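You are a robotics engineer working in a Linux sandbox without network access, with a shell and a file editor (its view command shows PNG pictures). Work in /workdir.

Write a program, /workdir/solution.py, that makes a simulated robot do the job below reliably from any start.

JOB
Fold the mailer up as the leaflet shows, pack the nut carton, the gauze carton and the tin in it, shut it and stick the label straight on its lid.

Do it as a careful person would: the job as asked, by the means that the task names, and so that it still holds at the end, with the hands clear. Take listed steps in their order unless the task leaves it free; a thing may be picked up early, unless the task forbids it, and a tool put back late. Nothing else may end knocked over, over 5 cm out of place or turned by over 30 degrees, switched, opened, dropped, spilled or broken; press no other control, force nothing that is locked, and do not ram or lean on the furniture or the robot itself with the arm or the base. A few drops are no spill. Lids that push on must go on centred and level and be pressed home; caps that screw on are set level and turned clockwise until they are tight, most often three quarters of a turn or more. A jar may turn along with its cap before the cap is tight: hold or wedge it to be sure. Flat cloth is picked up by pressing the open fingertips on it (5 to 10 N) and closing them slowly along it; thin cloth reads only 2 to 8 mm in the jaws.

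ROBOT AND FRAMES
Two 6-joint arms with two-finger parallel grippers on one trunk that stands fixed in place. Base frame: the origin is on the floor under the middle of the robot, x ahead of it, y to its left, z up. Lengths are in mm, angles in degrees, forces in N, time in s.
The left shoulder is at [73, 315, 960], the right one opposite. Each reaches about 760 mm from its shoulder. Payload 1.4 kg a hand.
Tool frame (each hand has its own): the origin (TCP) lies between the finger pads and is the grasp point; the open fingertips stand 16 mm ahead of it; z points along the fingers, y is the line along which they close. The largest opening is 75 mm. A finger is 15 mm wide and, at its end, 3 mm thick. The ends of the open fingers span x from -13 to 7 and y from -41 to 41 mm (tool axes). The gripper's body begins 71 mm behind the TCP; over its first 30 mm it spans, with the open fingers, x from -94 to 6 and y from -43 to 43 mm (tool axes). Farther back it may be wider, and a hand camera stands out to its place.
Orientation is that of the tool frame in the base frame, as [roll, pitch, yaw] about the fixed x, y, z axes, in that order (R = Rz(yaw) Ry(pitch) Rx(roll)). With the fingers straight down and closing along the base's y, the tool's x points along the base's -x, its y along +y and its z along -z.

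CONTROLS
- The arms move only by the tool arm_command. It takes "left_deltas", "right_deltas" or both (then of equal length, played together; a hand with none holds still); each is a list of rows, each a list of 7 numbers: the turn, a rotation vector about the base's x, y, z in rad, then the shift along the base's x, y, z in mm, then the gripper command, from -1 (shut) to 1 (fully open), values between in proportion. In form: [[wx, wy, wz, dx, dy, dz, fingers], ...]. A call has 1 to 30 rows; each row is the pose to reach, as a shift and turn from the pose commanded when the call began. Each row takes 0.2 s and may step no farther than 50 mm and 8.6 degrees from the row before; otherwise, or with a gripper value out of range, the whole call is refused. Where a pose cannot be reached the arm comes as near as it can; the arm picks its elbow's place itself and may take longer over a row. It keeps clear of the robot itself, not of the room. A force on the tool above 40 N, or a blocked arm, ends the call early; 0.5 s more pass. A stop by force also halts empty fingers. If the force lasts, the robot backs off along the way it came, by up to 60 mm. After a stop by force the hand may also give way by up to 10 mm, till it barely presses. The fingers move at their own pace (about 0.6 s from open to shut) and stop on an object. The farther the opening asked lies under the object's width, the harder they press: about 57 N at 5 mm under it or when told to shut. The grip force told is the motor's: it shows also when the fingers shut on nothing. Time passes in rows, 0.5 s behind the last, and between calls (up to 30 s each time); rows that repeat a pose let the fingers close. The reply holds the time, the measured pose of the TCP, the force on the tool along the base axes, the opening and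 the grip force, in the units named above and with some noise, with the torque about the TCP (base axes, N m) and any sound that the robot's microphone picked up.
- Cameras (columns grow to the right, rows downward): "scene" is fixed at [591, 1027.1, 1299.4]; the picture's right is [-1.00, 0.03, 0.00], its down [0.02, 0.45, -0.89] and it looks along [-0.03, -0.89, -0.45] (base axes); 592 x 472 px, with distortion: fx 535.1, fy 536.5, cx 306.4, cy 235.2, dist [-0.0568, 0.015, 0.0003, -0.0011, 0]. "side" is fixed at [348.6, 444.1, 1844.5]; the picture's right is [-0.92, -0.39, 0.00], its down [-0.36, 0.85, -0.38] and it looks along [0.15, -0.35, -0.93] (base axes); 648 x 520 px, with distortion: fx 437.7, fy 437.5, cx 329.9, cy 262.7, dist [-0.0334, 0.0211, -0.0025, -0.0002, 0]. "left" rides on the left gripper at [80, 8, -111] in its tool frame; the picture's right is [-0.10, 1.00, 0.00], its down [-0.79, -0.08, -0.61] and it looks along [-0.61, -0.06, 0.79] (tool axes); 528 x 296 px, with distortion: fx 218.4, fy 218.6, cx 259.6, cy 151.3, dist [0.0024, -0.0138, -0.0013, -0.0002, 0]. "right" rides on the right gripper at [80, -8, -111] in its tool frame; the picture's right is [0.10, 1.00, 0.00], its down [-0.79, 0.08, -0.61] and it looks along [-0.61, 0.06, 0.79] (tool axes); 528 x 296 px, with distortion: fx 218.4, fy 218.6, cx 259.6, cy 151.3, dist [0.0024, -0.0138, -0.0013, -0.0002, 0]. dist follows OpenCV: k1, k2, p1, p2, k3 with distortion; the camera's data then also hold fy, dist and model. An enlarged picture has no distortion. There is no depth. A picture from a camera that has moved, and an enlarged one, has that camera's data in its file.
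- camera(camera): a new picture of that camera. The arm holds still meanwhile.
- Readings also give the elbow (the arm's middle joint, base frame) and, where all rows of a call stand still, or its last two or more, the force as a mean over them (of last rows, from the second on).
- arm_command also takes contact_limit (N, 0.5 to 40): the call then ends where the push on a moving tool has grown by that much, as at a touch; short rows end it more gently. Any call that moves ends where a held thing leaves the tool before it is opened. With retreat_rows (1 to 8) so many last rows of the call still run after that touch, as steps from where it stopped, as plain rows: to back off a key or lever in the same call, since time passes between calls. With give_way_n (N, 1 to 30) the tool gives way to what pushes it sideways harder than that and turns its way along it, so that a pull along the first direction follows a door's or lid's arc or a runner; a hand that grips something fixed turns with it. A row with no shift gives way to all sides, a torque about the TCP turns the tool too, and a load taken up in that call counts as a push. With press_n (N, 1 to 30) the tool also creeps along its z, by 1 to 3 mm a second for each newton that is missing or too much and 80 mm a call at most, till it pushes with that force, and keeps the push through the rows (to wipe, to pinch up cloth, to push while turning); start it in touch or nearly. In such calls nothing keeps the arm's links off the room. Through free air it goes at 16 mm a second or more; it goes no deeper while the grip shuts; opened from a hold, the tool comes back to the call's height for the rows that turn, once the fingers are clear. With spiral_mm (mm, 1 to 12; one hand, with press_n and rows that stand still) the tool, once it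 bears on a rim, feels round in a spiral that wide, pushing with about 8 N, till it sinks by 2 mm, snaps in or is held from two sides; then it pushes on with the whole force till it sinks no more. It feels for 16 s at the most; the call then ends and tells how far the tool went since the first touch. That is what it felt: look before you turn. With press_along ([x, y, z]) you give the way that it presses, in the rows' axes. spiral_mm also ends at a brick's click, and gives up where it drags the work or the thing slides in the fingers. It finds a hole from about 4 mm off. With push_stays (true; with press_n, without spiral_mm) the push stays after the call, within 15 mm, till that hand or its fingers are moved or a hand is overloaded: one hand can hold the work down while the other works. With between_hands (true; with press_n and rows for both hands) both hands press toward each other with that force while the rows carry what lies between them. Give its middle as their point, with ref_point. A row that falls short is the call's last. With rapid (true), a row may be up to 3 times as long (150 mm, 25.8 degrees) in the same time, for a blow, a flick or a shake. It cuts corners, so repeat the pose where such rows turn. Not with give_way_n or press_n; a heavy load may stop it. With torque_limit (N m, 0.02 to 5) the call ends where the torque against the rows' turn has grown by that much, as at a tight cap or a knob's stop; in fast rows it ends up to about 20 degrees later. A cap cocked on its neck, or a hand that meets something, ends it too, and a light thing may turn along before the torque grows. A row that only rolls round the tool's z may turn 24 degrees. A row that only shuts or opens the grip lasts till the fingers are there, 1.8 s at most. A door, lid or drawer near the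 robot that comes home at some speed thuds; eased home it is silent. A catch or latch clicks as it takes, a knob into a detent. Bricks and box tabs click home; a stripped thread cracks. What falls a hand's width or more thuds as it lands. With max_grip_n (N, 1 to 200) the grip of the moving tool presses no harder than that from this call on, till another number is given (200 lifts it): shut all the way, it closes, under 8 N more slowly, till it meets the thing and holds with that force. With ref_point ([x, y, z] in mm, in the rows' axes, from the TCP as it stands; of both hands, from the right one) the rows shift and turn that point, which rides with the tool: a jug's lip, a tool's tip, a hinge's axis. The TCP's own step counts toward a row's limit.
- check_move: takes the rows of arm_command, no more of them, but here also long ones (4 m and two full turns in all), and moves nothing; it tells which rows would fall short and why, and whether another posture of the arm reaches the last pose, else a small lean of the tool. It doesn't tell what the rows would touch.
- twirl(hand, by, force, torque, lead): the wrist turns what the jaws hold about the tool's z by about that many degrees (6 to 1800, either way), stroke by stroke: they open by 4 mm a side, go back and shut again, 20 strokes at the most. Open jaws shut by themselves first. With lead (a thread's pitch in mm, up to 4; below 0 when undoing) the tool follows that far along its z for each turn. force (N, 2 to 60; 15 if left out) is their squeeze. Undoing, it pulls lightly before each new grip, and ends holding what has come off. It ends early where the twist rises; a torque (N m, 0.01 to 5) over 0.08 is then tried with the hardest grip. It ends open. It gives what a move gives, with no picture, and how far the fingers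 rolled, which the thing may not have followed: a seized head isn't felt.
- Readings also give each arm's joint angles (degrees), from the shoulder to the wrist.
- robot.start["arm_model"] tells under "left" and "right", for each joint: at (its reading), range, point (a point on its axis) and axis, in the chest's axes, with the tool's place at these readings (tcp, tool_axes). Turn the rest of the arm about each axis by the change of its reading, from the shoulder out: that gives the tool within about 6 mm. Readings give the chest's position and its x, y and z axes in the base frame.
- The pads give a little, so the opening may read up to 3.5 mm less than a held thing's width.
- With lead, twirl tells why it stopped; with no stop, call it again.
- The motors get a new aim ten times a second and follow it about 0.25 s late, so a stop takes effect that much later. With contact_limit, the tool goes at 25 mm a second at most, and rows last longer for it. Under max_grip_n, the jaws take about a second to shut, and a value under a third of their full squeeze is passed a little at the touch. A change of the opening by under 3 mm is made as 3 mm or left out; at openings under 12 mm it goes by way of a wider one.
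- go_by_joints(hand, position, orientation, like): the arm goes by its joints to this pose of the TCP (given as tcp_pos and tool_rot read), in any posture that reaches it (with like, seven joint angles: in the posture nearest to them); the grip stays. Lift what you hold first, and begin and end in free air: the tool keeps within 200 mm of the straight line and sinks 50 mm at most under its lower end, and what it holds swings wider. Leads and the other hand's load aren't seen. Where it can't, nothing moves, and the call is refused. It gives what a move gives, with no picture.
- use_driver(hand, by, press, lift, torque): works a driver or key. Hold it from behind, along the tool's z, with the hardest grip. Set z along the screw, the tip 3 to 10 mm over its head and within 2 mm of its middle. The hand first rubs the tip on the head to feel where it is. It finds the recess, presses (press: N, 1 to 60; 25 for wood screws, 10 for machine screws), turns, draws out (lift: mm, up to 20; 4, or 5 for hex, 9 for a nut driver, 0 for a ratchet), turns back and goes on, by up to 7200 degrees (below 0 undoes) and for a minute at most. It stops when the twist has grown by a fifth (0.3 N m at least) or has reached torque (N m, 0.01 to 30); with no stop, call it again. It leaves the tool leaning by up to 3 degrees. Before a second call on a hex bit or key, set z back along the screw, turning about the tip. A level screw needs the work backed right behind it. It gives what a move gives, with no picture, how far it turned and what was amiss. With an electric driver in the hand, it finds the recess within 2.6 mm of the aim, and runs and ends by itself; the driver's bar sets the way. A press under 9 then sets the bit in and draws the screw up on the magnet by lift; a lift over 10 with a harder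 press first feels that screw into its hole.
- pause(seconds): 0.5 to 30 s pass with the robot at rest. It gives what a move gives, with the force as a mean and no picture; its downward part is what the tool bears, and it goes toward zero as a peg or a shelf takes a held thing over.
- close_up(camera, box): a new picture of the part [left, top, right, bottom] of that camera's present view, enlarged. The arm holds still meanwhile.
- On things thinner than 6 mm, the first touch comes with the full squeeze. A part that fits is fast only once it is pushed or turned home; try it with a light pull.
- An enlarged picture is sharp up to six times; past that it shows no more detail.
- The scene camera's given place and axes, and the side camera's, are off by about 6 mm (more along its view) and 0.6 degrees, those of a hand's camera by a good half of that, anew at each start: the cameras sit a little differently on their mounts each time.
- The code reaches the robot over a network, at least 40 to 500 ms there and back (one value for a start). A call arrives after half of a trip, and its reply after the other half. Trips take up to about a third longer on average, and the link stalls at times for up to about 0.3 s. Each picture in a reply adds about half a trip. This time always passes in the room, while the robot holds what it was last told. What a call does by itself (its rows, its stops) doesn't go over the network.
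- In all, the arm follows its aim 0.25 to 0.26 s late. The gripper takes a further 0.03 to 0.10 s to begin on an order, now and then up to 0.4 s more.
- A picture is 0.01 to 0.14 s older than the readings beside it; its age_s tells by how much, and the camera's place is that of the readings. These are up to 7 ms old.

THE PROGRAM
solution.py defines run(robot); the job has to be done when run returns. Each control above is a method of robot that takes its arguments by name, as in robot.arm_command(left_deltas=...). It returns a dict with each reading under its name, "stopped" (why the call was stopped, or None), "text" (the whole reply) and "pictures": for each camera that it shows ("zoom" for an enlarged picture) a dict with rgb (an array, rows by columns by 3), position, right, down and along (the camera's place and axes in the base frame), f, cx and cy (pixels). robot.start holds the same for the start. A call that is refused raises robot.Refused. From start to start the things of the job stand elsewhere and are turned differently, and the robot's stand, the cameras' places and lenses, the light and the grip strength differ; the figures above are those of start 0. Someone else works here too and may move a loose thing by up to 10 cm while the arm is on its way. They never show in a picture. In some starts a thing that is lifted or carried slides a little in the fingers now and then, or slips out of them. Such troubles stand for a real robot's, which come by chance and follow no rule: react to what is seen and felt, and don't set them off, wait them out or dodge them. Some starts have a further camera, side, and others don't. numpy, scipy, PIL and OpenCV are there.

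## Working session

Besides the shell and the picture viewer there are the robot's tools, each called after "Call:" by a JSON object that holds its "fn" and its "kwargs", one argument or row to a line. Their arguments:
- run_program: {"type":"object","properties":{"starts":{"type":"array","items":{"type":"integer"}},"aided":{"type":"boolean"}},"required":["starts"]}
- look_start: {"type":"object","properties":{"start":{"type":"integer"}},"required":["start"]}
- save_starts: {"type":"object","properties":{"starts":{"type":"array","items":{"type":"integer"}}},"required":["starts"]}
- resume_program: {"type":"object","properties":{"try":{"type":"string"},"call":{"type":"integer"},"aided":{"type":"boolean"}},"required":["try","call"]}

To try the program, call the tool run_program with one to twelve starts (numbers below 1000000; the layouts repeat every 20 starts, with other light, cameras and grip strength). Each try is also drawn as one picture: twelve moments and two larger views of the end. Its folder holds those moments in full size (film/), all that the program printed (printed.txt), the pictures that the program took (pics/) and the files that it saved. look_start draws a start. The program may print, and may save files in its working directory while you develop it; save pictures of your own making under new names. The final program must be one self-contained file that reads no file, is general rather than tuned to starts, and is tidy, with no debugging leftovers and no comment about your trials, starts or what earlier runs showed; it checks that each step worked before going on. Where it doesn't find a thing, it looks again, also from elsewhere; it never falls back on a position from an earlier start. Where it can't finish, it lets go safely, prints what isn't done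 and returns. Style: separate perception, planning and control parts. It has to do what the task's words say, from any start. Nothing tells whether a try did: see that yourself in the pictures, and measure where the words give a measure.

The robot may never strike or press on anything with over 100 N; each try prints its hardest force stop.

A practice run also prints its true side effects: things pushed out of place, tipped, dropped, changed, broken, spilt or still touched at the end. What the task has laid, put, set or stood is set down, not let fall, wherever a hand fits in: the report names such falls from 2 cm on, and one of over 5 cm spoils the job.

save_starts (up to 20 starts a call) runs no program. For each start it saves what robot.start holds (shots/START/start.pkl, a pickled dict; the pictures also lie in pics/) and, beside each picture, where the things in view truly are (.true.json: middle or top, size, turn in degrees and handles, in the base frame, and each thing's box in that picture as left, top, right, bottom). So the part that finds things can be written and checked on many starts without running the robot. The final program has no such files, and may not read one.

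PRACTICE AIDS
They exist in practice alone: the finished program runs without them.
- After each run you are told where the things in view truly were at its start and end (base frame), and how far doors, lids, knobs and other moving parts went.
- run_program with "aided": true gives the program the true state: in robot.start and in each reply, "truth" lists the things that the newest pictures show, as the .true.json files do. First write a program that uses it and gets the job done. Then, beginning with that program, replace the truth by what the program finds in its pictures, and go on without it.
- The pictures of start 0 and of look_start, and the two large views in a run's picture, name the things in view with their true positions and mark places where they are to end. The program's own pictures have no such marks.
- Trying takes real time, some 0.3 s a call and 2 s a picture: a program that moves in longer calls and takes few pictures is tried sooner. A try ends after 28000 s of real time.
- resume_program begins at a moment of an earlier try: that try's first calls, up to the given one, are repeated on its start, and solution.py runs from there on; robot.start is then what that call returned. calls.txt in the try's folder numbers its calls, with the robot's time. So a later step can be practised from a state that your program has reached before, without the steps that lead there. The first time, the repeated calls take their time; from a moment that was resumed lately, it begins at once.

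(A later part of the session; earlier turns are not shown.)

```bash
cd /workdir && python3 - <<'E'
exec(open('/tmp/sub.py').read())
put('plan','packing','''
def packing(world, name, pose):
    """The fingers take an item, which stands in this pose, by its sides, lower it into the mailer where there is room
    and bring it to its berth just above the floor. At the end of their reach they come and go on a slant, and may take
    the nut carton, whose berth is roomy, askew."""
    width, ahead, spots = ITEMS[name][0], HELD_AHEAD[name], (*WAYS_IN[name], BERTHS[name])
    first, slack = (90, 14) if within_walls(world, pose) else (48, 22)
    above = vec(-np.interp(pose[0, 3], (520, 570), (0, 25)), 0, first)

    def path(lean, more, turn, skew):
        held = width + 0.42 * abs(skew)
        take = pose @ frame(rot(UP, turn)) @ reaching_in(lean + more, flat_frame(0, ahead, skew, 0))
        entry, via, end = (world.ground @ reaching_in(lean, flat_frame(x, y + ahead, skew / 2, CARD)) for x, y in spots)
        goals = [(take, off, min(75, held + slack)) for off in (above, 20 * UP, 0 * UP)] + [(take, above, held)]
        goals += [(entry, up * UP, held) for up in (90, 24, 6)] + [(via, 6 * UP, held), (end, 0 * UP, held + 6)]
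        return [Goal(frame(p=off) @ P, gap, snug=6) for P, off, gap in goals]
    lean = np.interp(np.mean(spots, 0)[1] + ahead, (-18, -3, 5, 17), (26, 34, 38, 40))
    turns = range(0, 360, 15) if name == 'tin' else (0, 180)
    skews = range(-24, 25, 8) if name == 'nut carton' else (0,)
    return [(abs(off) / 4 + abs(more) / 3 + abs(skew) / 4, lean + off, more, turn, skew)
            for off, more, turn, skew in product((-2, 0, 2), (-12, -6, 0, 7, 14), turns, skews)], path
''')
put('plan','reaching_in','''
def reaching_in(lean, spot):
    """The pose, just over a spot on a floor, of fingers that close along its x and lean towards its front."""
    R = aim(rot((1, 0, 0), lean) @ -UP, (0, -1, 0))
    return spot @ placed(R, 3.5 * UP, foremost(R, -UP))
''')
put('job','check_grip','''
    def check_grip(self, hand, what, width=CARD, widest=CARD):
        self.trace(f'grip {self.rig.opening(hand)}', hand)
        if not max(1, width - 5) < self.rig.opening(hand) < widest + 3:
            raise Failed(f'the {what} is not in the fingers')
''')
s=open('src/job.py').read()
s=s.replace("self.check_grip(hand, CARD, ","self.check_grip(hand, ").replace("self.check_grip(hand, width, name)","check()")
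s=s.replace("""        work = self.plan(hand, packing(self.world, name, pose))
""","""        work = self.plan(hand, packing(self.world, name, pose))
        check = partial(self.check_grip, hand, name, width, work[3].gap)
""")
open('src/job.py','w').write(s)
E
grep -n "def flat_frame" -A3 src/*.py; grep -n "check_grip" fake*.py | cut -c1-200; ./mk.sh < /tmp/full.py
cat tools/st.py - > b.py <<'E'
import lib,time
lib.LOUD=False;P=lib._print;Planner.choose=lib._choose
w,p,vs,d=state('092_start69','look26','pack_items')
T=pickle.load(open('/workdir/truths.pkl','rb'));rng=np.random.default_rng(1)
def trial(name,x,y,yaw):
    pose=flat_frame(x,y,yaw,TABLE+BOARD);t=time.time()
    w.x[[0,1,5]]=(378,30,-92);pl=p.packing_place('left',name,pose);w.x[[0,1,5]]=pl
    try:
        c,g=p.choose('left',*packing(w,name,pose),parked(p,'right'));return f"{c:.1f}"+(f"/s{(g[3].gap-ITEMS[name][0])/.42:.0f}" if g[3].gap>ITEMS[name][0] else '')+('m' if pl[0]!=378 else '')
    except Failed: return 'FAIL'
for s in range(20):
    t=T[s]
    if isinstance(t,list): t={a['name']:a for a in t}
    g=t['gauze carton'];p.avoid('board',apply(flat_frame(*g['centre'][:2],g['yaw']),LADEN_BOARD));o=[]
    for k in range(3):
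        w.x[w.at['left'][:6]]=rng.normal(0,1,6)*ARM_SPREAD[:6]
        o.append(' '.join(trial(n,*t[n]['centre'][:2],t[n]['yaw']+90*(n=='nut carton')) for n in ITEMS))
    P(s,' | '.join(o))
P(ARM_SPREAD[:6],LADEN_BOARD.max(0))
E
python3 b.py
```

```text
src/geo.py:61:def flat_frame(x, y, yaw, z=TABLE):
src/geo.py-62-    return frame(rot(UP, yaw), (x, y, z))
src/geo.py-63-
src/geo.py-64-
fake_more.py:1:Hands.check_grip=lambda *a:None
0 1.7 1.6 1.4 | 1.7 1.6 1.4 | 1.7 1.6 1.4
1 1.7 1.6 1.4 | 1.7 1.6 1.4 | 1.7 1.6 1.4
2 1.7 1.6 1.4 | 1.7 1.6 1.4 | 1.7 1.6 1.4
3 1.7 1.6 1.4 | 1.7 1.6 1.4 | 1.7 1.6 1.4
4 1.7 1.6 1.4 | 1.7 1.6 1.4 | 1.7 1.6 1.4
5 1.7 1.6 1.4 | 1.7 1.6 1.4 | 1.7 1.6 1.4
6 1.7 1.6 1.5 | 1.7 1.6 1.4 | 1.7 1.6 1.4
7 1.7 1.6 1.4 | 1.7 1.6 1.4 | 1.7 1.6 1.4
8 1.7 1.6 1.4 | 1.7 1.6 1.4 | 1.7 1.6 1.4
9 1.7 1.6 1.4 | 1.7 1.6 1.4 | 1.7 1.6 1.4
10 1.7 1.6 1.4 | 1.7 1.6 1.4 | 1.7 1.6 1.4
11 1.7 1.6 1.4m | 1.7 1.6 1.4m | 1.7 1.6 1.4m
12 1.7 1.6 1.4 | 1.7 1.6 1.4 | 1.7 1.6 1.4
13 1.7 1.6 1.4 | 1.7 1.6 1.4 | 1.7 1.6 1.4
14 1.7 1.6 1.4 | 1.7 1.6 1.4 | 1.7 1.6 1.4
15 1.7 1.6 1.4 | 1.7 1.6 1.4 | 1.7 1.6 1.4
16 1.7 1.6 1.4 | 1.7 1.6 1.4 | 1.7 1.6 1.4
17 2.6 1.6 1.4 | 2.4 1.6 1.4 | 2.5 1.6 1.4
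18 1.7 1.6 1.4 | 1.7 1.6 1.4 | 1.7 1.6 1.4
19 1.7 1.6 1.4 | 1.7 1.6 1.4 | 1.7 1.6 1.4
[1.  1.  1.  1.8 1.8 2.5] [ 60. 120.  27.]
```

```bash
cd /workdir && sed -i '/^for s in range(20)/,$d' b.py && cat >> b.py <<'E'
bad=0
for s in range(150):
    x,y,yaw=rng.uniform((370,240,-180),(600,470,180));B=flat_frame(x,y,yaw);p.avoid('board',apply(B,LADEN_BOARD))
    w.x[w.at['left'][:6]]=rng.normal(0,1,6)*ARM_SPREAD[:6]
    o=[trial(n,*apply(B,(0,k,0))[:2],yaw+90*(n=='nut carton')) for n,k in zip(ITEMS,(0,78,-75))]
    if any('s' in a or 'F' in a or float(a.strip('m'))>4 for a in o): P(round(x),round(y),round(yaw),apply(B,(0,-75,0))[:2].round(),o)
p.avoid('board',apply(flat_frame(480,380,0),LADEN_BOARD))
for k,a in dict(lid=91,tuck=90,wingL=90,wingR=90).items(): w.expect(k,a)
for s in range(120):
    x,y,yaw=rng.uniform((345,-490,-135),(550,-210,-50));L=flat_frame(x,y,yaw,LABEL_LEVEL);p.avoid('feeder',apply(L,FEEDER))
    w.x[w.at['right'][:6]]=rng.normal(0,1,6)*ARM_SPREAD[:6];w.x[[0,1,5]]=vec(402,7,-79)+rng.normal(0,1,3)*(6,6,2.5)
    try: c=p.choose('right',*peeling(w,L),parked(p,'left'))[0]
    except Failed: c=99
    if c>7: P('label',round(x),round(y),round(yaw),w.place.round(),round(c,1))
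E
time python3 b.py
```

```text
565 269 84 [639. 261.] ['1.7', '1.6', 'FAIL']
553 394 124 [615. 437.] ['1.7', '1.6', '3.6/s8']
598 407 132 [653. 458.] ['1.7', '1.6', '8.2/s8']
597 330 -1 [596. 255.] ['FAIL', '1.6', '1.4']
585 277 116 [652. 310.] ['1.7', '1.6', '5.8/s8']
583 250 115 [651. 283.] ['1.7', '1.6', '5.8/s8']
560 459 117 [627. 493.] ['1.7', '1.6', '17.1/s24m']
real	1m11.799s
user	1m12.444s
sys	0m0.081s
```

```bash
cd /workdir && python3 - <<'E'
exec(open('/tmp/sub.py').read())
sub('plan',"""    skews = range(-24, 25, 8) if name == 'nut carton' else (0,)
""","""    skews = range(-MOST_SKEW[name], MOST_SKEW[name] + 1, 8)
""")
sub('plan',"""HELD_AHEAD = {'gauze carton': -11, 'tin': 1, 'nut carton': -6}
""","""HELD_AHEAD = {'gauze carton': -11, 'tin': 1, 'nut carton': -6}
MOST_SKEW = {'gauze carton': 8, 'tin': 0, 'nut carton': 32}
""")
sub('plan',"""and may take
    the nut carton, whose berth is roomy, askew.""","""and may take
    a carton as far askew as its berth allows.""")
sub('job',"""        seen = find_thing([rig.picture(hand)], name, pose, 30, 0.5)
        self.trace(f'seen {seen is not None and apply(inverse(pose), seen[:3, 3])}', hand)
        if seen is None or apart(seen, pose)[0] > 10:
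            self.doubt(name, pose)
""","""        self.confirm_thing(hand, name, pose)
""")
sub('job',"""    def approach(self, hand, goal):""",'''    def confirm_thing(self, hand, name, pose):
        seen = find_thing([self.rig.picture(hand)], name, pose, 30, 0.5)
        self.trace(f'seen {seen is not None and apply(inverse(pose), seen[:3, 3])}', hand)
        if seen is None or apart(seen, pose)[0] > 10:
            self.doubt(name, pose)

    def approach(self, hand, goal):''')
sub('job',"""        self.travel(hand, work[0])
        rig.settle(hand)
        rig.move({hand: work[1:2]}, speed=4)
""","""        self.travel(hand, work[0])
        self.confirm_thing(hand, 'label', label)
        rig.settle(hand)
        rig.move({hand: work[1:2]}, speed=4)
""")
E
grep -h -B3 'FAILED the .* carton has been moved' runs/092*/log.txt | cut -c1-150; grep -h '  label' runs/092*/log.txt | tr '\n' ';'; grep -h 'shows peeled' runs/092*/log.txt | sed 's/shows peeled label//;s/array//' | tr '\n' ';'
```

```text
== pack_items 1713s cpu 74s
   located gauze carton [-1.7 -1.   0. ] -1
   seen [ -1.  -12.5   0. ] 0.6
   FAILED the gauze carton has been moved
--
== pack_items 1622s cpu 73s
   located gauze carton [-15.  -19.4   0. ] -4
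   seen [15.5  4.5  0. ] 0.61
   FAILED the gauze carton has been moved
--
look26 fit 0.60 1s [388.  10. -87.] | [ 1. -1.] 0 ERR tL=82/89 ERR iL=98/90
   moved nut carton [395.0, 190.0, 748.0] [336.0, 228.0, 748.0] 72.0 70.0
   seen [-46.  32.   0.] 0.17
   FAILED the nut carton has been moved
   label [3.  5.5] -3.0 0.66;   label [3. 2.] -1.0 0.66;   label [1.  4.5] -0.0 0.61;   label [4. 6.] -3.0 0.65;   label [4.5 5.5] -2.0 0.57;   label [0.5 0.5] 2.0 0.72;   label [3.5 3. ] -1.0 0.63;   label [-0.5  0.5] 1.0 0.62;   label [ 1. -0.] -3.0 0.6;   label [-1.5 -1.5] -1.0 0.72;    (([17. , -3.5]), 0) 0.82;    (([19.5,  2.5]), -2) 0.83;    (([16.5, -0.5]), 0) 0.86;    (([16.5, -2.5]), 0) 0.89;    (([20.5,  3.5]), -2) 0.79;    (([18.5,  0.5]), 0) 0.82;    (([20.5,  0. ]), -1) 0.85;    (([14.5,  0. ]), 0) 0.82;    (([16.5, -1. ]), 0) 0.72;    (([17.,  0.]), -1) 0.86;
```

```bash
cd /workdir && ./lg.sh 092_start79 '== pack_items' '== fold' | cut -c1-130; for d in runs/092_*; do grep -h 'pinch \|palm ' $d/log.txt | awk '{printf "%s %s %s| ", substr($1,1,2),$2,$3} END {print ""}' | cut -c1-200; done
```

```text
== pack_items 1644s cpu 62s
   located gauze carton [-1.7  0.6  0. ] 1
   seen [1. 2. 0.] 0.57
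grip 51.1 l[-188.6 -28.7 12.1] e[0.6 -0.5 1.4] F[0. -1. 5.] M[2. 7. 1.] -0 0
grip 51.1 l[21.5 9.4 90.2] e[1.5 3.6 6.3] F[-0. -0. 2.] M[2. 7. 1.] -0 0 iR=97
grip 51.1 l[27.4 19.1 4.6] e[-0.4 -1.1 1.9] F[-1. -2. 4.] M[2. 7. 1.] -0 0
look22 fit 0.59 1s [382. 182. -91.] | [-0. -2.] -1
   shows gauze carton (array([26.5, 28. ]), -1) 1.02
   located tin [-2.2  0.1  0. ] 2
grip 2.3 l[-42.1 -52.2 36.7] e[0.8 -1.3 1.1] F[-1. 2. -1.] M[3. 6. 2.] -0 0
   moved mailer [387.0, 180.0, 744.0] [405.0, 10.0, 744.0] -91.0 -79.0
carried l[139.7 -40.4 38.2] e[3.9 3.8 6.2] F[-2. -3. 1.] M[172. 26. 4.] 12 1
set l[142.2 -37.4 34.3] e[1.4 0.9 4.1] F[-2. -2. 10.] M[176. 31. 3.] 12 1
look23 fit 0.60 1s [404.  12. -78.] | [1. 0.] -1
   seen [-2.5  1.5  0. ] 0.51
grip 47.3 l[-380.3 -33.1 11.2] e[-0.1 0.4 2.3] F[1. -1. 6.] M[6. 4. 1.] -0 0
grip 47.3 l[-21.5 -11.7 93.1] e[1.5 -1.3 3.4] F[-3. -2. -0.] M[6. 4. 1.] -0 0
grip 47.3 l[27.2 -16.4 3.8] e[1.8 0.4 2.7] F[-4. -2. -1.] M[7. 3. 1.] -1 0
look24 fit 0.59 1s [403.  11. -78.] | [1. 0.] -1
   shows tin (array([ 28. , -12.5]), 0) 0.78
   located nut carton [1.6 1.7 0. ] 0
   seen [1.  0.5 0. ] 0.8
grip 41.7 l[-339.4 114.1 11.2] e[0.6 0. 2.3] F[0. -1. 2.] M[6. 3. 1.] -0 0
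   ! stopped in row 17 (left hand): the held thing left the tool
   FAILED stopped in row 17 (left hand): the held thing left the tool; the commanded pose is now the measured one
look25 fit 0.59 1s [403.  11. -78.] | [1. 0.] -1
   located nut carton [  1.1   1.  -10. ] 0
grip 2.3 l[-42.3 -52.9 38.5] e[0.7 -0.6 -0.5] F[3. 2. -1.] M[6. 3. 2.] -0 0
   moved tin [397.0, -24.0, 753.0] [378.0, -18.0, 753.0] 40.0 31.0
carried l[-57. -60.3 40.3] e[4.8 2.5 4.3] F[-1. -3. -0.] M[-1. -9. 4.] -9 1
set l[-54.5 -60.2 36.6] e[2.3 2.3 2.1] F[0. -1. 11.] M[3. -10. 2.] -10 0
look26 fit 0.60 1s [388.  10. -87.] | [ 1. -1.] 0
   moved nut carton [395.0, 190.0, 748.0] [336.0, 228.0, 748.0] 72.0 70.0
   seen [-46.  32.   0.] 0.17
   FAILED the nut carton has been moved
look27 fit 0.60 1s [388.  10. -87.] | [ 1. -0.] 0
   located nut carton [ -0.1   1.8 -10. ] 1
   seen [3.5 2.  0. ] 0.49
grip 41.6 l[-226.4 -64. 1.1] e[0.3 -0.3 2.4] F[1. -1. 3.] M[5. 5. 1.] -1 0
grip 41.6 l[-29.2 -6.5 91. ] e[1.2 3.5 5.5] F[-3. -2. -1.] M[5. 5. 1.] -1 0
grip 41.6 l[-31.2 -3.8 7. ] e[-0.8 0.8 -0.5] F[0. -0. 3.] M[5. 5. 1.] -1 0
look28 fit 0.58 1s [388.  11. -88.] | [1. 0.] 0
   shows nut carton (array([-31.,   1.]), 0) 1.15
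   things [('gau', [28.0, 29.0, 11.0], 0), ('tin', [27.0, -17.0, 11.0], -62), ('nut', [-32.0, 0.0, 11.0], 90), ('lab', [229.0, 34.
== fold_wings 2009s cpu 74s
pi 9.4 2.6| pa 2 9.4| pi 9.4 6.5| pa 2 9.4| 
pi 9.4 8.3| pa 2 8.6| pi 10.1 0.4| pa 2 10.1| 
pi 10.1 0.5| pa 2 8.7| pi 9.6 4.3| pa 2 9.6| 
pi 8.8 18.8| pa 0 8.8| pa 0 8.8| pa 2 9.6| pi 9.6 6.5| pa 2 9.6| 
pi 9.0 9.4| pa 2 9.3| pi 9.3 4.7| pa 2 8.7| 
pi 9.2 21.4| pi 10.2 0.1| pa 2 9.6| pi 8.6 50.1| pi 9.6 1.9| pa 2 9.9| 
pi 9.5 5.4| pa 2 9.5| pi 9.2 7.0| pa 2 9.5| 
pi 9.5 2.3| pa 2 9.9| pi 9.5 6.9| pa 2 9.5| 
pi 9.2 5.7| pa 2 9.4| pi 9.2 8.6| pa 2 9.4| 
pi 9.0 18.0| pa 2 10.5| pi 10.2 0.7| pa 2 9.3| 
pi 8.4 0.3| pa 0 8.4| pa 0 8.4| pa 0 8.4| pa 0 8.4| pa 0 8.4| pa 0 8.6| pa 0 8.9| pi 10.1 0.4| pa 0 10.1| pa 0 10.1| pa 0 10.1| pa 0 10.1| pa 0 9.8| pa 0 10.1| pa 0 10.1| pi 10.1 0.2| pa 0 10.1| pa 0 
pi 8.5 54.5| pi 10.1 7.0| pa 0 10.4| pa 0 10.3| pa 0 10.1| pa 0 10.1| pa 2 9.6| pi 15.6 49.7| pi 8.7 53.3| pi 10.0 2.9| pa 2 9.6| 
```

```bash
cd /workdir && ./lg.sh 092_start72 '== pack_items' '== fold' | cut -c1-130 | grep -v look; grep -h 'located\|  seen' runs/092*/log.txt runs/088*/log.txt | grep -v label | sed -E 's/ +/ /g; s/ carton//; s/located //; s/ 0\. ?\]/]/' | tr '\n' ';' | cut -c1-3000
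```

```text
== pack_items 1622s cpu 73s
   located gauze carton [-15.  -19.4   0. ] -4
   seen [15.5  4.5  0. ] 0.61
   FAILED the gauze carton has been moved
   located gauze carton [ -9.2 -17.3   0. ] -2
   seen [9.5 1.  0. ] 0.64
grip 51.0 l[-300.5 194.2 12.3] e[2.5 0.4 1.2] F[0. -1. 2.] M[-7. 1. 1.] 2 0 iR=97
grip 51.0 l[20.5 10.8 92.2] e[2.5 2.2 4.3] F[1. -1. 2.] M[-7. 1. 1.] 2 0 lid=1
grip 51.0 l[27.3 17. 5.9] e[-0.3 1. 0.6] F[-4. -3. 1.] M[-7. 1. 1.] 2 0
   shows gauze carton (array([27.5, 25.5]), -2) 0.51
   located tin [  5.7 -14.5   0. ] 48
   seen [0.5 2.  0. ] 0.76
grip 47.6 l[-359. 172.9 11.8] e[-0.8 1.7 1.7] F[-1. 0. 2.] M[-6. 2. 1.] 1 0
   ! stopped in row 6 (left hand): the held thing left the tool
   moved tin [509.0, 333.0, 758.0] [515.0, 335.0, 758.0] 42.0 43.0
   FAILED stopped in row 6 (left hand): the held thing left the tool; the commanded pose is now the measured one
   located tin [  5.4 -14.8   0. ] 47
   seen [1.5 1.  0. ] 0.76
grip 47.3 l[-359.7 180.2 11.9] e[-0.6 0.7 1.6] F[0. 0. 2.] M[-6. 3. 1.] 1 0
grip 47.3 l[-22. -12.6 93.8] e[2. -0.4 2.7] F[-2. -2. 0.] M[-6. 3. 1.] 1 0
grip 47.3 l[28.3 -17.2 5. ] e[0.7 1.2 1.5] F[-5. -3. 0.] M[-7. 2. 1.] 1 0
   shows tin (array([ 28.5, -19.5]), 0) 0.7
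   located nut carton [-11.8   1.4   0. ] -2
   seen [ 0.5 -1.   0. ] 0.61
grip 41.5 l[-232.2 261.4 11.7] e[1.6 0.3 1.8] F[1. 1. 2.] M[-7. 2. 1.] 2 0
grip 41.5 l[-31.8 -7.6 89.5] e[3.8 4.6 7. ] F[-0. 1. 0.] M[-7. 2. 1.] 2 0
grip 41.5 l[-34.3 -4.6 5.1] e[2.3 1.6 1.4] F[-1. -1. 3.] M[-7. 2. 1.] 1 0
   shows nut carton (array([-32.5,  -1. ]), 0) 0.99
   things [('gau', [27.0, 25.0, 11.0], 0), ('tin', [29.0, -21.0, 11.0], -47), ('nut', [-33.0, -3.0, 11.0], -88), ('lab', [414.0, 1
== fold_wings 1854s cpu 81s
 gauze [ 1.8 -1.3] 0; seen [-1. 0.] 0.4; tin [ 2.1 -0.3] 31; seen [1. 3.] 0.76; nut [ 0.9 -3.1] 1; seen [-0.5 1.] 0.58; nut [ 1. -1.7] 0; seen [-1.5 -2.] 0.62; gauze [-0.1 -4.5] 0; seen [1. 4.5] 0.49; tin [ 1. -6.6] -8; seen [-2.5 2.5] 0.59; nut [-4.9 1.7] 0; seen [1. 1.5] 0.69; nut [-3.5 1.5] -1; seen [1.5 0.5] 0.74; gauze [ 1.1 -3.6] 0; seen [-0.5 0.] 0.36; tin [-0.7 -2.6] 28; seen [0. 1.5] 0.77; nut [-3.9 -2.1] 1; seen [1. 1.] 0.69; gauze [-1.7 -1.] -1; seen [ -1. -12.5] 0.6; gauze [-1.7 -1.5] -1; seen [ -1. -11.5] 0.56; tin [-1.6 -5.6] 10; seen [-3.5 2.] 0.67; nut [0.8 2.2] 0; seen [ 0. -2.] 1.45; gauze [ 0.8 -0.6] 0; seen [ 1. -0.] 0.51; tin [0.8 1.4] -1; seen [1. 1.] 0.74; nut [ 0.9 -1.3] 0; seen [0.5 1.] 0.85; gauze [-4.5 0.3] 0; seen [-0.5 -5.] 0.45; tin [-4.7 -3.9] 12; seen [0.5 0.5] 0.72; nut [2. 3.6] 0; nut [0.9 4.3] 1; nut [1.9 4.6] 0; nut [0.7 6.3] 0; nut [1.7 4.1] 1; gauze [-2.3 5.] 1; seen [-0. 4.] 0.54; tin [-4. 1.5] -11; seen [-2.5 2.] 0.78; tin [-1.9 1.6] -11; seen [2.5 1.5] 0.73; nut [5.6 0.3] 1; seen [-2. 1.5] 0.7; gauze [-15. -19.4] -4; seen [15.5 4.5] 0.61; gauze [ -9.2 -17.3] -2; seen [9.5 1.] 0.64; tin [ 5.7 -14.5] 48; seen [0.5 2.] 0.76; tin [ 5.4 -14.8] 47; seen [1.5 1.] 0.76; nut [-11.8 1.4] -2; seen [ 0.5 -1.] 0.61; gauze [0.5 4.5] 0; seen [-0.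 2.] 0.41; tin [-1.3 2.4] -22; seen [2. 2.5] 0.73; nut [ 6.3 -0.5] 0; seen [0. 1.5] 0.68; gauze [2.4 1.7] 0; seen [-0.5 -2.] 0.26; tin [3.9 4.9] -20; seen [ 1. -1.] 0.72; nut [ 1.5 -1.8] 0; seen [ 0.5 -0.5] 1.18; gauze [-1.7 0.6] 1; seen [1. 2.] 0.57; tin [-2.2 0.1] 2; seen [-2.5 1.5] 0.51; nut [1.6 1.7] 0; seen [1. 0.5] 0.8; nut [ 1.1 1. -10. ] 0; seen [-46. 32.] 0.17; nut [ -0.1 1.8 -10. ] 1; seen [3.5 2.] 0.49; gauze [ 1.3 -0.6] 0; seen [-1.5 -0.] 0.56; tin [-1.9 1.7] 31; seen [2. 0.] 0.75; tin [10. 4.9 -7. ] -4; seen [-25. 4.5] 0.36; tin [12.1 6.7 -7. ] -4; seen [11. 0.5] 0.39; tin [14.2 4.7 -7. ] -25; seen [ 6. -7.] 0.5; tin [ 60.2 -140.7 -10. ] -24; seen False 0.14; tin [ 67.6 -155. -10. ] -24; seen False 0.14; tin [16.9 5.5 -7. ] -24; seen [ 4.5 -4.] 0.41; gauze [-5.4 -4.5] 0; seen [-1. -1.] 0.42; tin [-3.6 -5.8] 16; seen [1.5 0.] 0.79; nut [-2.7 5.4] 0; seen [ 2.5 -0.5] 0.56; gauze [0.4 1.3] 0; seen [-21.5 -25.] 0.33; gauze [1.9 0.9] 0; seen [ 0.5 -1.] 0.22; tin [1.7 2.6] 8; seen [-0.5 -0.5] 0.73; nut [ 0.9 -0.6] 0; seen [ 1. -4.5] 1.33; gauze [-1.3 2.6] 1; seen [-2.5 -1.5] 0.62; tin [-1.8 0.] 19; seen [20. 24.] 0.78; tin [-2.7 0.8] 20; seen [1.5 1.5] 0.78; nut [2.2 2.] 1; seen [0.5 0.5] 0.74; gauze [-2. -1.4] 1; seen [ 0.5 -1.] 0.72; tin [-0.2 -1.2] 51; seen [ 2. -0.5] 0.78; nut [-1.2 1.9] 1; seen [-1.5 -1.5] 0.7; gauze [ 4.7 -9.5] -3; seen [-1. -0.5] 0.67; tin [ 8.6 -11.6] 47; seen [ 1. -1.5] 0.75; nut [-8.7 -1.7] -1; seen [-0.5 0.] 0.66; gauze [6.5 2.3] -1; seen [ 1. -1.5] 0.13; tin [10.4 2.5] -72; seen [2. 0.] 0.69; tin [8.1 3.5] -70; seen [2.5 1.5] 0.7; nut [ 2.1 -4.5] 0; seen [-1. -2.] 0.79; gauze [0.8 2.6] 0; seen [ 2. -3.] 0.63; tin [-2.9 4.5] 80; seen [-1.5 0.] 0
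```

```bash
cd /workdir && cat > tools/pe.py <<'E'
from lib import *
import glob
def peers(run):
    """(name, view, truth pose) of every locate picture"""
    D=load(f'runs/{run}/views.pkl');out=[]
    for d in D:
        if d['tag']=='peer':
            w,vs=reload(d);v=vs[0];o,a=v.pose[:3,3],v.pose[:3,2];hit=o+a*(767-o[2])/a[2]
            for n in ITEMS:
                t=d['truth'].get(n)
                if t and t['centre'][2]==758 and np.linalg.norm(hit[:2]-t['centre'][:2])<40: out.append((n,v,flat_frame(*t['centre'][:2],t['yaw']+90*(n=='nut carton'),750),w))
    return out
def drawn(v,n,P,c=(255,0,0)):
    im=v.rgb.copy()
    for o in THINGS[n].outline,THINGS[n].patch: cv2.polylines(im,[v.project(apply(P,np.insert(o,2,17,1))).round().astype(np.int32)],True,c)
    return im
E
cat tools/pe.py - > b.py <<'E'
ims=[]
for run in '092_start72','092_start74':
    for n,v,T,w in peers(run):
        if n[0]=='g':
            P=find_thing([v],n,flat_frame(*T[:2,3],-90,750),130);print(run,apply(inverse(T),P[:3,3]),DevJob.merit,v.rgb.shape)
            px=np.dstack(np.meshgrid(np.arange(v.size[0]),np.arange(v.size[1]))).astype(np.float32);h,wh=THINGS[n].marks(v,px)
            ims+=[drawn(v,n,P),np.uint8(255*np.dstack([h,wh,wh]))]
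sheet(ims[::2]+ims[1::2],size=(440,360))
E
python3 b.py
```

```text
Traceback (most recent call last):
  File "/workdir/b.py", line 24, in <module>
    sheet(ims[::2]+ims[1::2],size=(440,360))
    ~~~~~^^^^^^^^^^^^^^^^^^^^^^^^^^^^^^^^^^^
  File "/workdir/lib.py", line 2871, in sheet
    ims=[cv2.resize(i,size,interpolation=cv2.INTER_AREA) for i in ims];ims+=[ims[0]*0]*(-len(ims)%cols)
                                                                             ~~~^^^
IndexError: list index out of range
```

View /tmp/m.jpg

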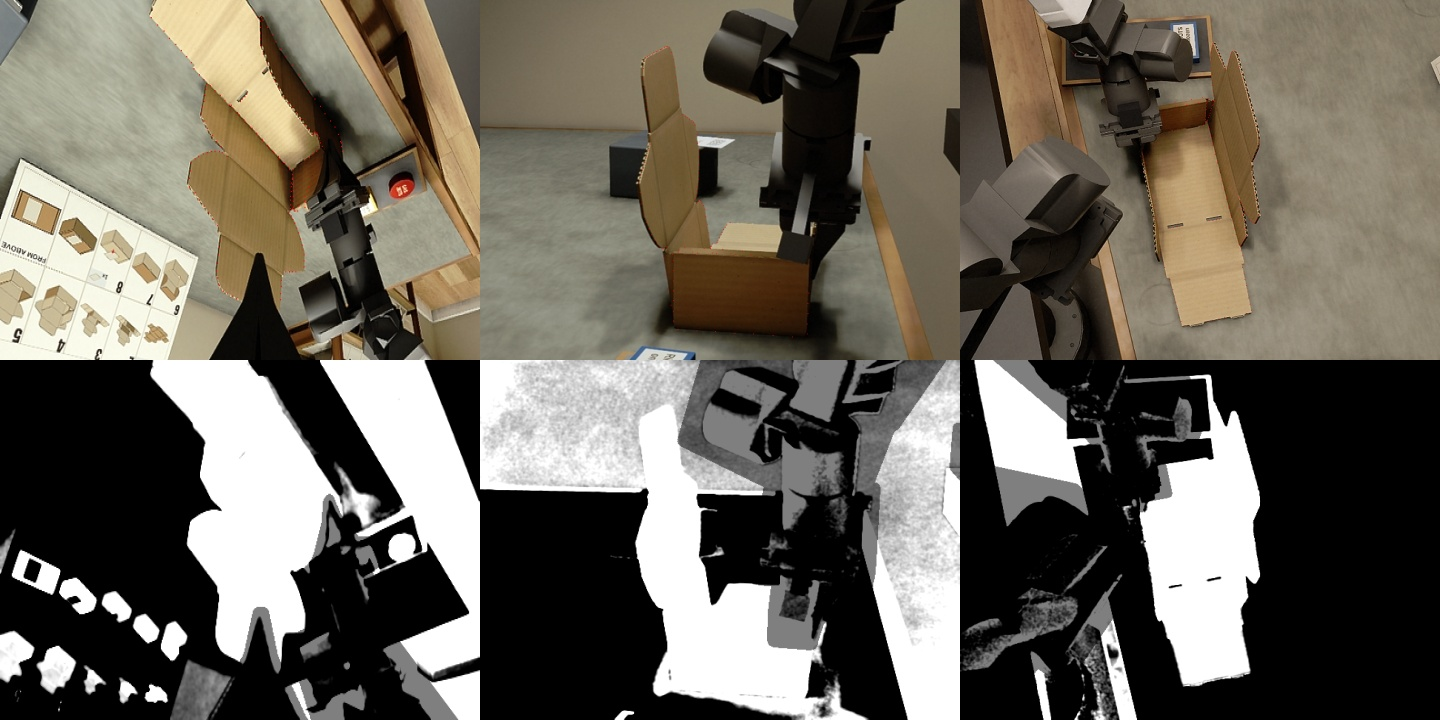

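```bash
cd /workdir && sed -i "s/np.linalg.norm(hit\[:2\]-t\['centre'\]\[:2\])<40/np.linalg.norm(v.project(np.array([t['centre']]))[0]\/v.size-.5)<.15/" tools/pe.py b.py && python3 b.py
```

```text
092_start72 [-22.8 -22.7   0. ] 1.29 (296, 528, 3)
092_start72 [-17.  -20.9   0. ] 1.15 (296, 528, 3)
092_start74 [ 2.5 -2.3  0. ] 1.1 (296, 528, 3)
```

View /tmp/m.jpg

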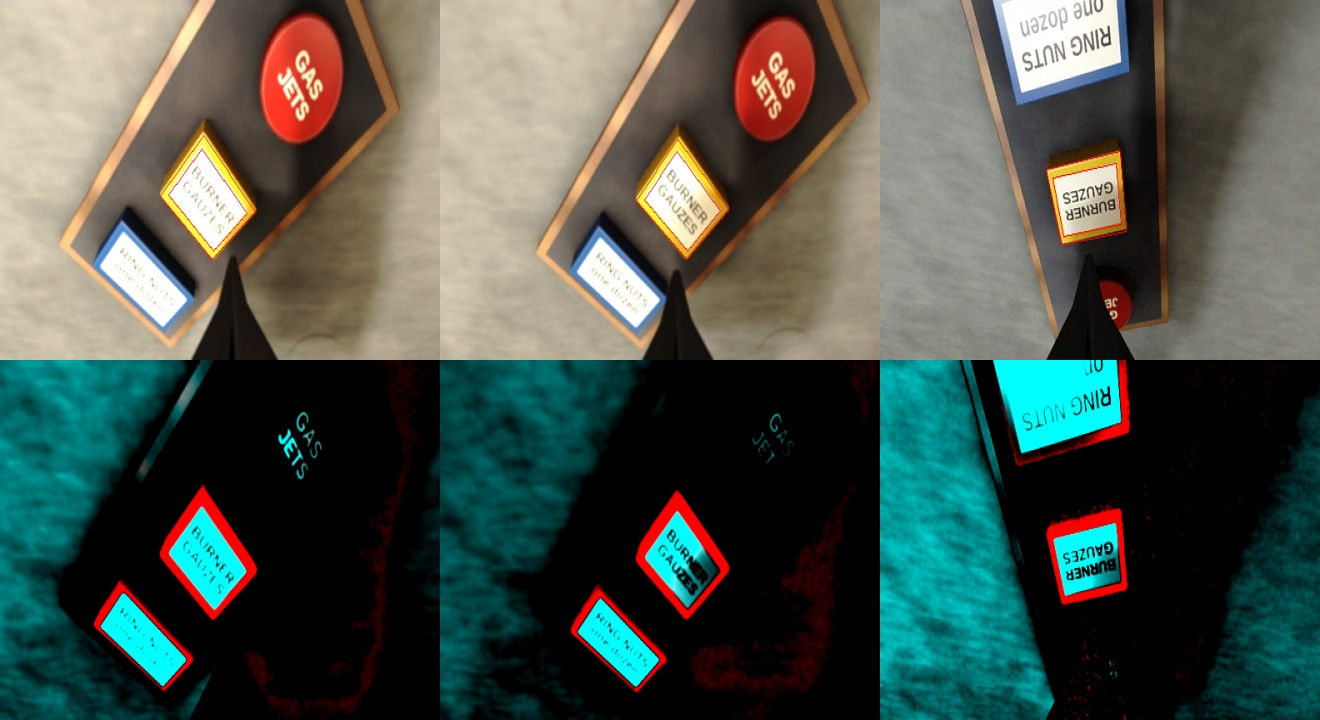

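```bash
cd /workdir && grep -h '^off' runs/092*/log.txt runs/088*/log.txt | cut -c1-60 | tr '\n' ';'; sed -n '/^class Posture/,/^class World/p' src/world.py | head -40; grep -n "ARM_MEAN\|ARM_SPREAD" -A2 src/world.py src/model.py | head -20
```

```text
off [-5.7  1.7] 0.6 sd [1.1 1.8 0.2] edge 296.0 leaflet 882.;off [-10.4  -5.5] -0.8 sd [1.2 1.7 0.2] edge 242.0 leaflet 8;off [5.5 2.7] 1.0 sd [1.1 1.6 0.2] edge 260.0 leaflet 834.0;off [-10.7   3.5] 0.1 sd [1.1 1.6 0.2] edge 242.0 leaflet 81;off [-8.4  2.8] -0.0 sd [1.1 1.6 0.2] edge 296.0 leaflet 876;off [5.2 4.4] 1.1 sd [1.2 1.5 0.1] edge 260.0 leaflet 822.0;off [1.2 6.2] 0.7 sd [1.1 1.6 0.2] edge 254.0 leaflet 834.0;off [-3.4 -7.5] -1.3 sd [1.2 1.6 0.2] edge 302.0 leaflet 858;off [3.2 6.6] 0.6 sd [1.1 1.6 0.2] edge 254.0 leaflet 822.0;off [-3.9 -1.5] -0.4 sd [1.2 1.7 0.2] edge 248.0 leaflet 834;off [-7.3 -9.2] -1.6 sd [1.1 1.6 0.2] edge 242.0 leaflet 816;off [-5.9  4.7] 0.8 sd [1.1 1.5 0.2] edge 200.0 leaflet 780.;off [-5.9  2.2] 0.7 sd [1.1 1.8 0.2] edge 296.0 leaflet 882.;off [ 0.9 -0.4] -0.2 sd [1.2 1.6 0.2] edge 254.0 leaflet 828;off [-10.5  -5.8] -0.8 sd [1.2 1.7 0.2] edge 242.0 leaflet 8;off [1.7 0.5] -0.2 sd [1.2 1.6 0.2] edge 206.0 leaflet 768.0;off [1.1 4.7] 0.3 sd [1.1 1.6 0.2] edge 254.0 leaflet 840.0;off [-11.1   3.5] 0.2 sd [1.1 1.6 0.2] edge 242.0 leaflet 81;off [-6.1 -0.9] 0.6 sd [1.1 1.7 0.2] edge 296.0 leaflet 861.;off [-18.7  -5.3] -1.3 sd [1.2 1.5 0.2] edge 188.0 leaflet 7;off [-4.5 -1.7] -0.4 sd [1.2 1.7 0.2] edge 248.0 leaflet 834;off [-3.6 -2.7] -1.1 sd [1.1 1.7 0.2] edge 302.0 leaflet 888;off [-6.1  2. ] -0.5 sd [1.2 1.5 0.1] edge 248.0 leaflet 816;off [-4.2 -5.9] -1.0 sd [1.1 1.6 0.2] edge 248.0 leaflet 816;class Posture:
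    """What one arm reads: joint angles, the way each joint last moved, and the opening."""

    def __init__(self, hand, q, heading, gap):
        self.hand, self.q, self.heading, self.gap = hand, np.array(q, float), np.array(heading, float), gap
        self.weight = weight_torques(hand, self.q)

    def true_frames(self, p):
        """Link frames under the arm errors p: zero, gain, sag and play of the joints, the foot's seat, the wrist."""
        q = self.q + p[0:6] + p[6:12] * (self.q - MID_JOINTS) / 100 + p[12:18] * self.weight - p[18:24] * self.heading
        foot = frame(p=BASE[self.hand])
        seat = foot @ small_move(p[24:30]) @ inverse(foot)
        frames = [seat @ F for F in link_frames(self.hand, q)]
        stretch = p[36] * frames[1][:3, 2] + p[37] * frames[2][:3, 0] + p[38] * frames[3][:3, 0] + \
            p[39] * frames[2][:3, 1] + frames[6][:3, :3] @ p[40:43]
        frames[6][:3, 3] += stretch
        return frames


ARM_MEAN = np.r_[np.zeros(12), 0, .03, .2, .3, .2, 0, .18, .08, .05, .03, .12, .05, np.zeros(19)]
ARM_SPREAD = np.r_[1, 1, 1, 1.8, 1.8, 2.5, [1.0] * 6, 0, .08, .15, .4, .6, 0, [.06] * 6, .3, .3, .1, 1.5, 1.5, 1.5,
                   .4, .4, .4, 2.5, 2.5, 3.5, [.7] * 4, .3, .3, .5] + 1e-4


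def _neighbour(name, spot):
    """The panel that is creased to this one at a spot of its outline."""
    kin = [other for other in PANELS if PANELS[other][0] == name or PANELS[name][0] == other]
    return max(kin, key=lambda other: cv2.pointPolygonTest(np.float32(PANELS[other][3]), tuple(spot), True))


def _edge_samples():
    """Points along the panels' outlines: panel index, its neighbour's (its own at a cut edge), place in the flat
    blank, outward normal."""
    rows = []
    for index, (name, (_, _, _, outline, creased)) in enumerate(PANELS.items()):
        o = np.array(outline, float)
        turn = np.sign(cv2.contourArea(o.astype(np.float32), True))
        for i, (a, b) in enumerate(zip(o, np.roll(o, -1, 0))):
            length = np.linalg.norm(b - a)
            if length < 5 or (name.startswith('inner') and i in (3, 7)):
src/world.py:60:ARM_MEAN = np.r_[np.zeros(12), 0, .03, .2, .3, .2, 0, .18, .08, .05, .03, .12, .05, np.zeros(19)]
src/world.py:61:ARM_SPREAD = np.r_[1, 1, 1, 1.8, 1.8, 2.5, [1.0] * 6, 0, .08, .15, .4, .6, 0, [.06] * 6, .3, .3, .1, 1.5, 1.5, 1.5,
src/world.py-62-                   .4, .4, .4, 2.5, 2.5, 3.5, [.7] * 4, .3, .3, .5] + 1e-4
src/world.py-63-
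--
src/world.py:131:        parts += [(hand, ARM_MEAN, ARM_SPREAD) for hand in HANDS]
src/world.py-132-        parts += [(camera, np.zeros(6), [.6, .6, .6, 6, 6, 10]) for camera in ('scene', 'side')]
src/world.py-133-        self.at, self.palettes, self.locked, n = {}, {}, {}, 0
```

```bash
cd /workdir && ./lg.sh 092_start66 '== pack_items' '== fold' | cut -c1-130 | head -16; ls runs/092_start66 | grep ck_pack; ls runs/092_start66/pics | wc -l; ls runs/092_start66/pics | tail -3; grep -n 'camera\|close_up' runs/092_start66/calls.txt | awk '{n++; print n, $0}' | awk '$3>1120 && $3<1215' | cut -c1-80
```

```text
== pack_items 1713s cpu 74s
   located gauze carton [-1.7 -1.   0. ] -1
   seen [ -1.  -12.5   0. ] 0.6
   FAILED the gauze carton has been moved
look24 fit 0.60 0s [380.  37. -91.] | [-1. -2.] 0
   located gauze carton [-1.7 -1.5  0. ] -1
   seen [ -1.  -11.5   0. ] 0.56
grip 51.2 l[-239.7 -20.8 13.9] e[2.3 -4.1 -0.4] F[0. -1. 6.] M[1. 11. 1.] -0 0
grip 51.2 l[20.6 10.2 90.4] e[2.4 2.8 6.1] F[-3. -3. 0.] M[1. 11. 1.] -0 0
grip 51.2 l[25.2 16.6 5.4] e[1.8 1.4 1.1] F[-3. -3. 2.] M[1. 11. 1.] -0 0
look25 fit 0.58 1s [380.  36. -90.] | [ 0. -2.] 1
   shows gauze carton (array([24.5, 26. ]), 0) 0.6
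   located tin [-1.6 -5.6  0. ] 10
   seen [-3.5  2.   0. ] 0.67
grip 47.3 l[-249.6 -83.6 12.3] e[-1. -1. 1.2] F[0. -1. 8.] M[2. 11. 1.] -1 0
grip 47.3 l[-23.2 -16. 91.2] e[3.2 3. 5.3] F[-3. -3. -1.] M[2. 11. 1.] -1 0
ck_pack_items_1054.8.pkl
472
826_zoom.png
829_zoom.json
829_zoom.png
143 475:475 1138.2 s close_up
144 476:476 1138.4 s close_up
145 477:477 1138.6 s close_up
146 478:478 1138.8 s close_up
147 481:481 1147.9 s close_up
148 483:483 1154.5 s close_up
149 485:485 1157.9 s camera
150 495:495 1176.2 s camera
151 505:505 1199.3 s close_up
152 506:506 1199.5 s close_up
153 507:507 1199.7 s close_up
154 508:508 1199.9 s close_up
155 511:511 1208.8 s close_up
156 513:513 1213.4 s close_up
```

```bash
cd /workdir && ls runs/092_start66/pics | grep '_left.png' | tr '\n' ' '
```

```text
000_left.png 002_left.png 006_left.png 009_left.png 013_left.png 020_left.png 024_left.png 026_left.png 029_left.png 031_left.png 034_left.png 038_left.png 067_left.png 084_left.png 101_left.png 124_left.png 164_left.png 196_left.png 221_left.png 380_left.png 382_left.png 443_left.png 445_left.png 489_left.png 505_left.png 516_left.png 539_left.png 549_left.png 570_left.png 579_left.png 601_left.png 603_left.png 616_left.png 618_left.png 694_left.png 713_left.png 723_left.png 805_left.png 812_left.png 817_left.png 
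```

```bash
cd /workdir && cat tools/pe.py - > b.py <<'E'
import json
n,v,T,w=[p for p in peers('092_start66') if p[0][0]=='g'][0]
P=find_thing([v],n,flat_frame(*T[:2,3],-90,750),130);ims=[drawn(v,n,P)]
j=json.load(open('runs/092_start66/pics/489_left.json'));j['rgb']=cv2.imread('runs/092_start66/pics/489_left.png')[...,::-1].copy()
j.setdefault('f',j.get('fx'))
u=View(j);q=joints_for('left',u.given@inverse(MOUNTS['left']));u=w.adopt(View(j,'left',dict(v.postures,left=Posture('left',q,np.zeros(6),74))))
S=find_thing([u],n,P,30,.5);print(apply(inverse(P),S[:3,3]),q,v.postures['left'].q)
u2=drawn(u,n,S,(0,255,0));u.rgb=u2;ims.append(drawn(u,n,P));sheet(ims,cols=2)
E
python3 b.py
```

```text
[ -2.5 -19.5   0. ] [  2.8  -1.3 155.6 -16.   84.4  -5.8] [  1.8  13.3 118.   40.7  90.    5.4]
```

View /tmp/m.jpg

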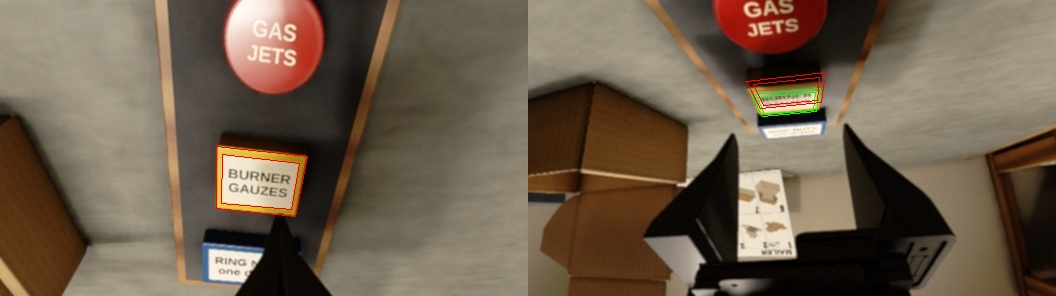

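```bash
cd /workdir && python3 - <<'E'
exec(open('/tmp/sub.py').read())
put('job','confirm_thing','''
    def confirm_thing(self, hand, name, pose):
        """See from where the hand is that a thing is still in its pose. Returns how far it shows off that along the
        closing line; so flat a view tells little of the rest."""
        seen = find_thing([self.rig.picture(hand)], name, pose, 30, 0.5)
        self.trace(f'seen {seen is not None and apply(inverse(pose), seen[:3, 3])}', hand)
        miss = np.inf if seen is None else apart(seen, pose)[0]
        if miss > 10:
            self.doubt(name, pose)
        return (seen - pose)[:3, 3] @ self.rig.tool(hand)[:3, 1] if miss < 18 and not within_walls(self.world, pose) else 0
''')
sub('job',"""        self.confirm_thing(hand, name, pose)
        self.descend""","""        aside = frame(p=(0, self.confirm_thing(hand, name, pose), 0))
        for goal in work[1:4]:
            goal.pose = goal.pose @ aside
        self.descend""")
E
cat > /tmp/e.py <<'E'
_packing=packing
def packing(world,name,pose):
    o,p=_packing(world,name,pose)
    if name=='nut carton' and pose[0,3]<470 and pose[2,3]>748:
        k=24 if pose[1,3]<280 else -16 if pose[1,3]<340 else 32
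        o=[(a[0]-abs(k)/4,*a[1:]) for a in o if a[-1]==k]
    return o,p
@guarded
def run(robot): fresh(robot).go()
E
./mk.sh < /tmp/e.py; ./fk.sh 23 | grep '==\|EXC\|FAIL\|Error' | cut -c1-200 | tail -4
```

```text
== pack_items 30s cpu 31s
== fold_wings 33s cpu 34s
== shut_lid 35s cpu 35s
== stick_label 36s cpu 37s
```

```bash
cd /workdir && cat /tmp/e.py | cut -c1-200 && ls && wc -l src/*.py && cat mk.sh && tail -5 solution.py | cut -c1-200
```

```text
_packing=packing
def packing(world,name,pose):
    o,p=_packing(world,name,pose)
    if name=='nut carton' and pose[0,3]<470 and pose[2,3]>748:
        k=24 if pose[1,3]<280 else -16 if pose[1,3]<340 else 32
        o=[(a[0]-abs(k)/4,*a[1:]) for a in o if a[-1]==k]
    return o,p
@guarded
def run(robot): fresh(robot).go()
b.py
blank_rect.png
exp_back.py
exp_shut.py
exp_start.py
fake.py
fake_more.py
film.sh
fk.sh
hd.sh
lay.py
leaflet.png
lg.sh
lib.py
log.txt
mk.sh
mk2.sh
pics
runs
shots
solution.py
src
start0
tools
truths.pkl
   215 src/ctl.py
   172 src/dev.py
   128 src/geo.py
   756 src/job.py
   166 src/model.py
   760 src/plan.py
   283 src/see.py
   403 src/world.py
  2883 total
#!/bin/bash
# usage: mk.sh [run_dir checkpoint] < experiment   -> solution.py ; prints the call number to resume from
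cd /workdir
cat src/geo.py src/model.py src/world.py $(ls src/see.py src/plan.py 2>/dev/null) src/ctl.py $(ls src/job.py 2>/dev/null) src/dev.py > lib.py
cp lib.py solution.py
if [ -n "$1" ]; then python3 - "$1" "$2" <<'PY'
import sys,glob,zlib,base64
d=glob.glob(f'runs/{sys.argv[1]}*')[0]
f=sorted(glob.glob(f'{d}/ck_{sys.argv[2]}_*.pkl'))[0];t=float(f.split('_')[-1][:-4])
L=[l.split() for l in open(d+'/calls.txt') if 'pause' in l]
print('resume',d.split('/')[1],'call',min(L,key=lambda l:abs(float(l[1])-t))[:2],t)
open('solution.py','a').write(f"\nCK='{base64.b64encode(zlib.compress(open(f,'rb').read())).decode()}'\n")
PY
fi
cat >> solution.py
        k=24 if pose[1,3]<280 else -16 if pose[1,3]<340 else 32
        o=[(a[0]-abs(k)/4,*a[1:]) for a in o if a[-1]==k]
    return o,p
@guarded
def run(robot): fresh(robot).go()
```

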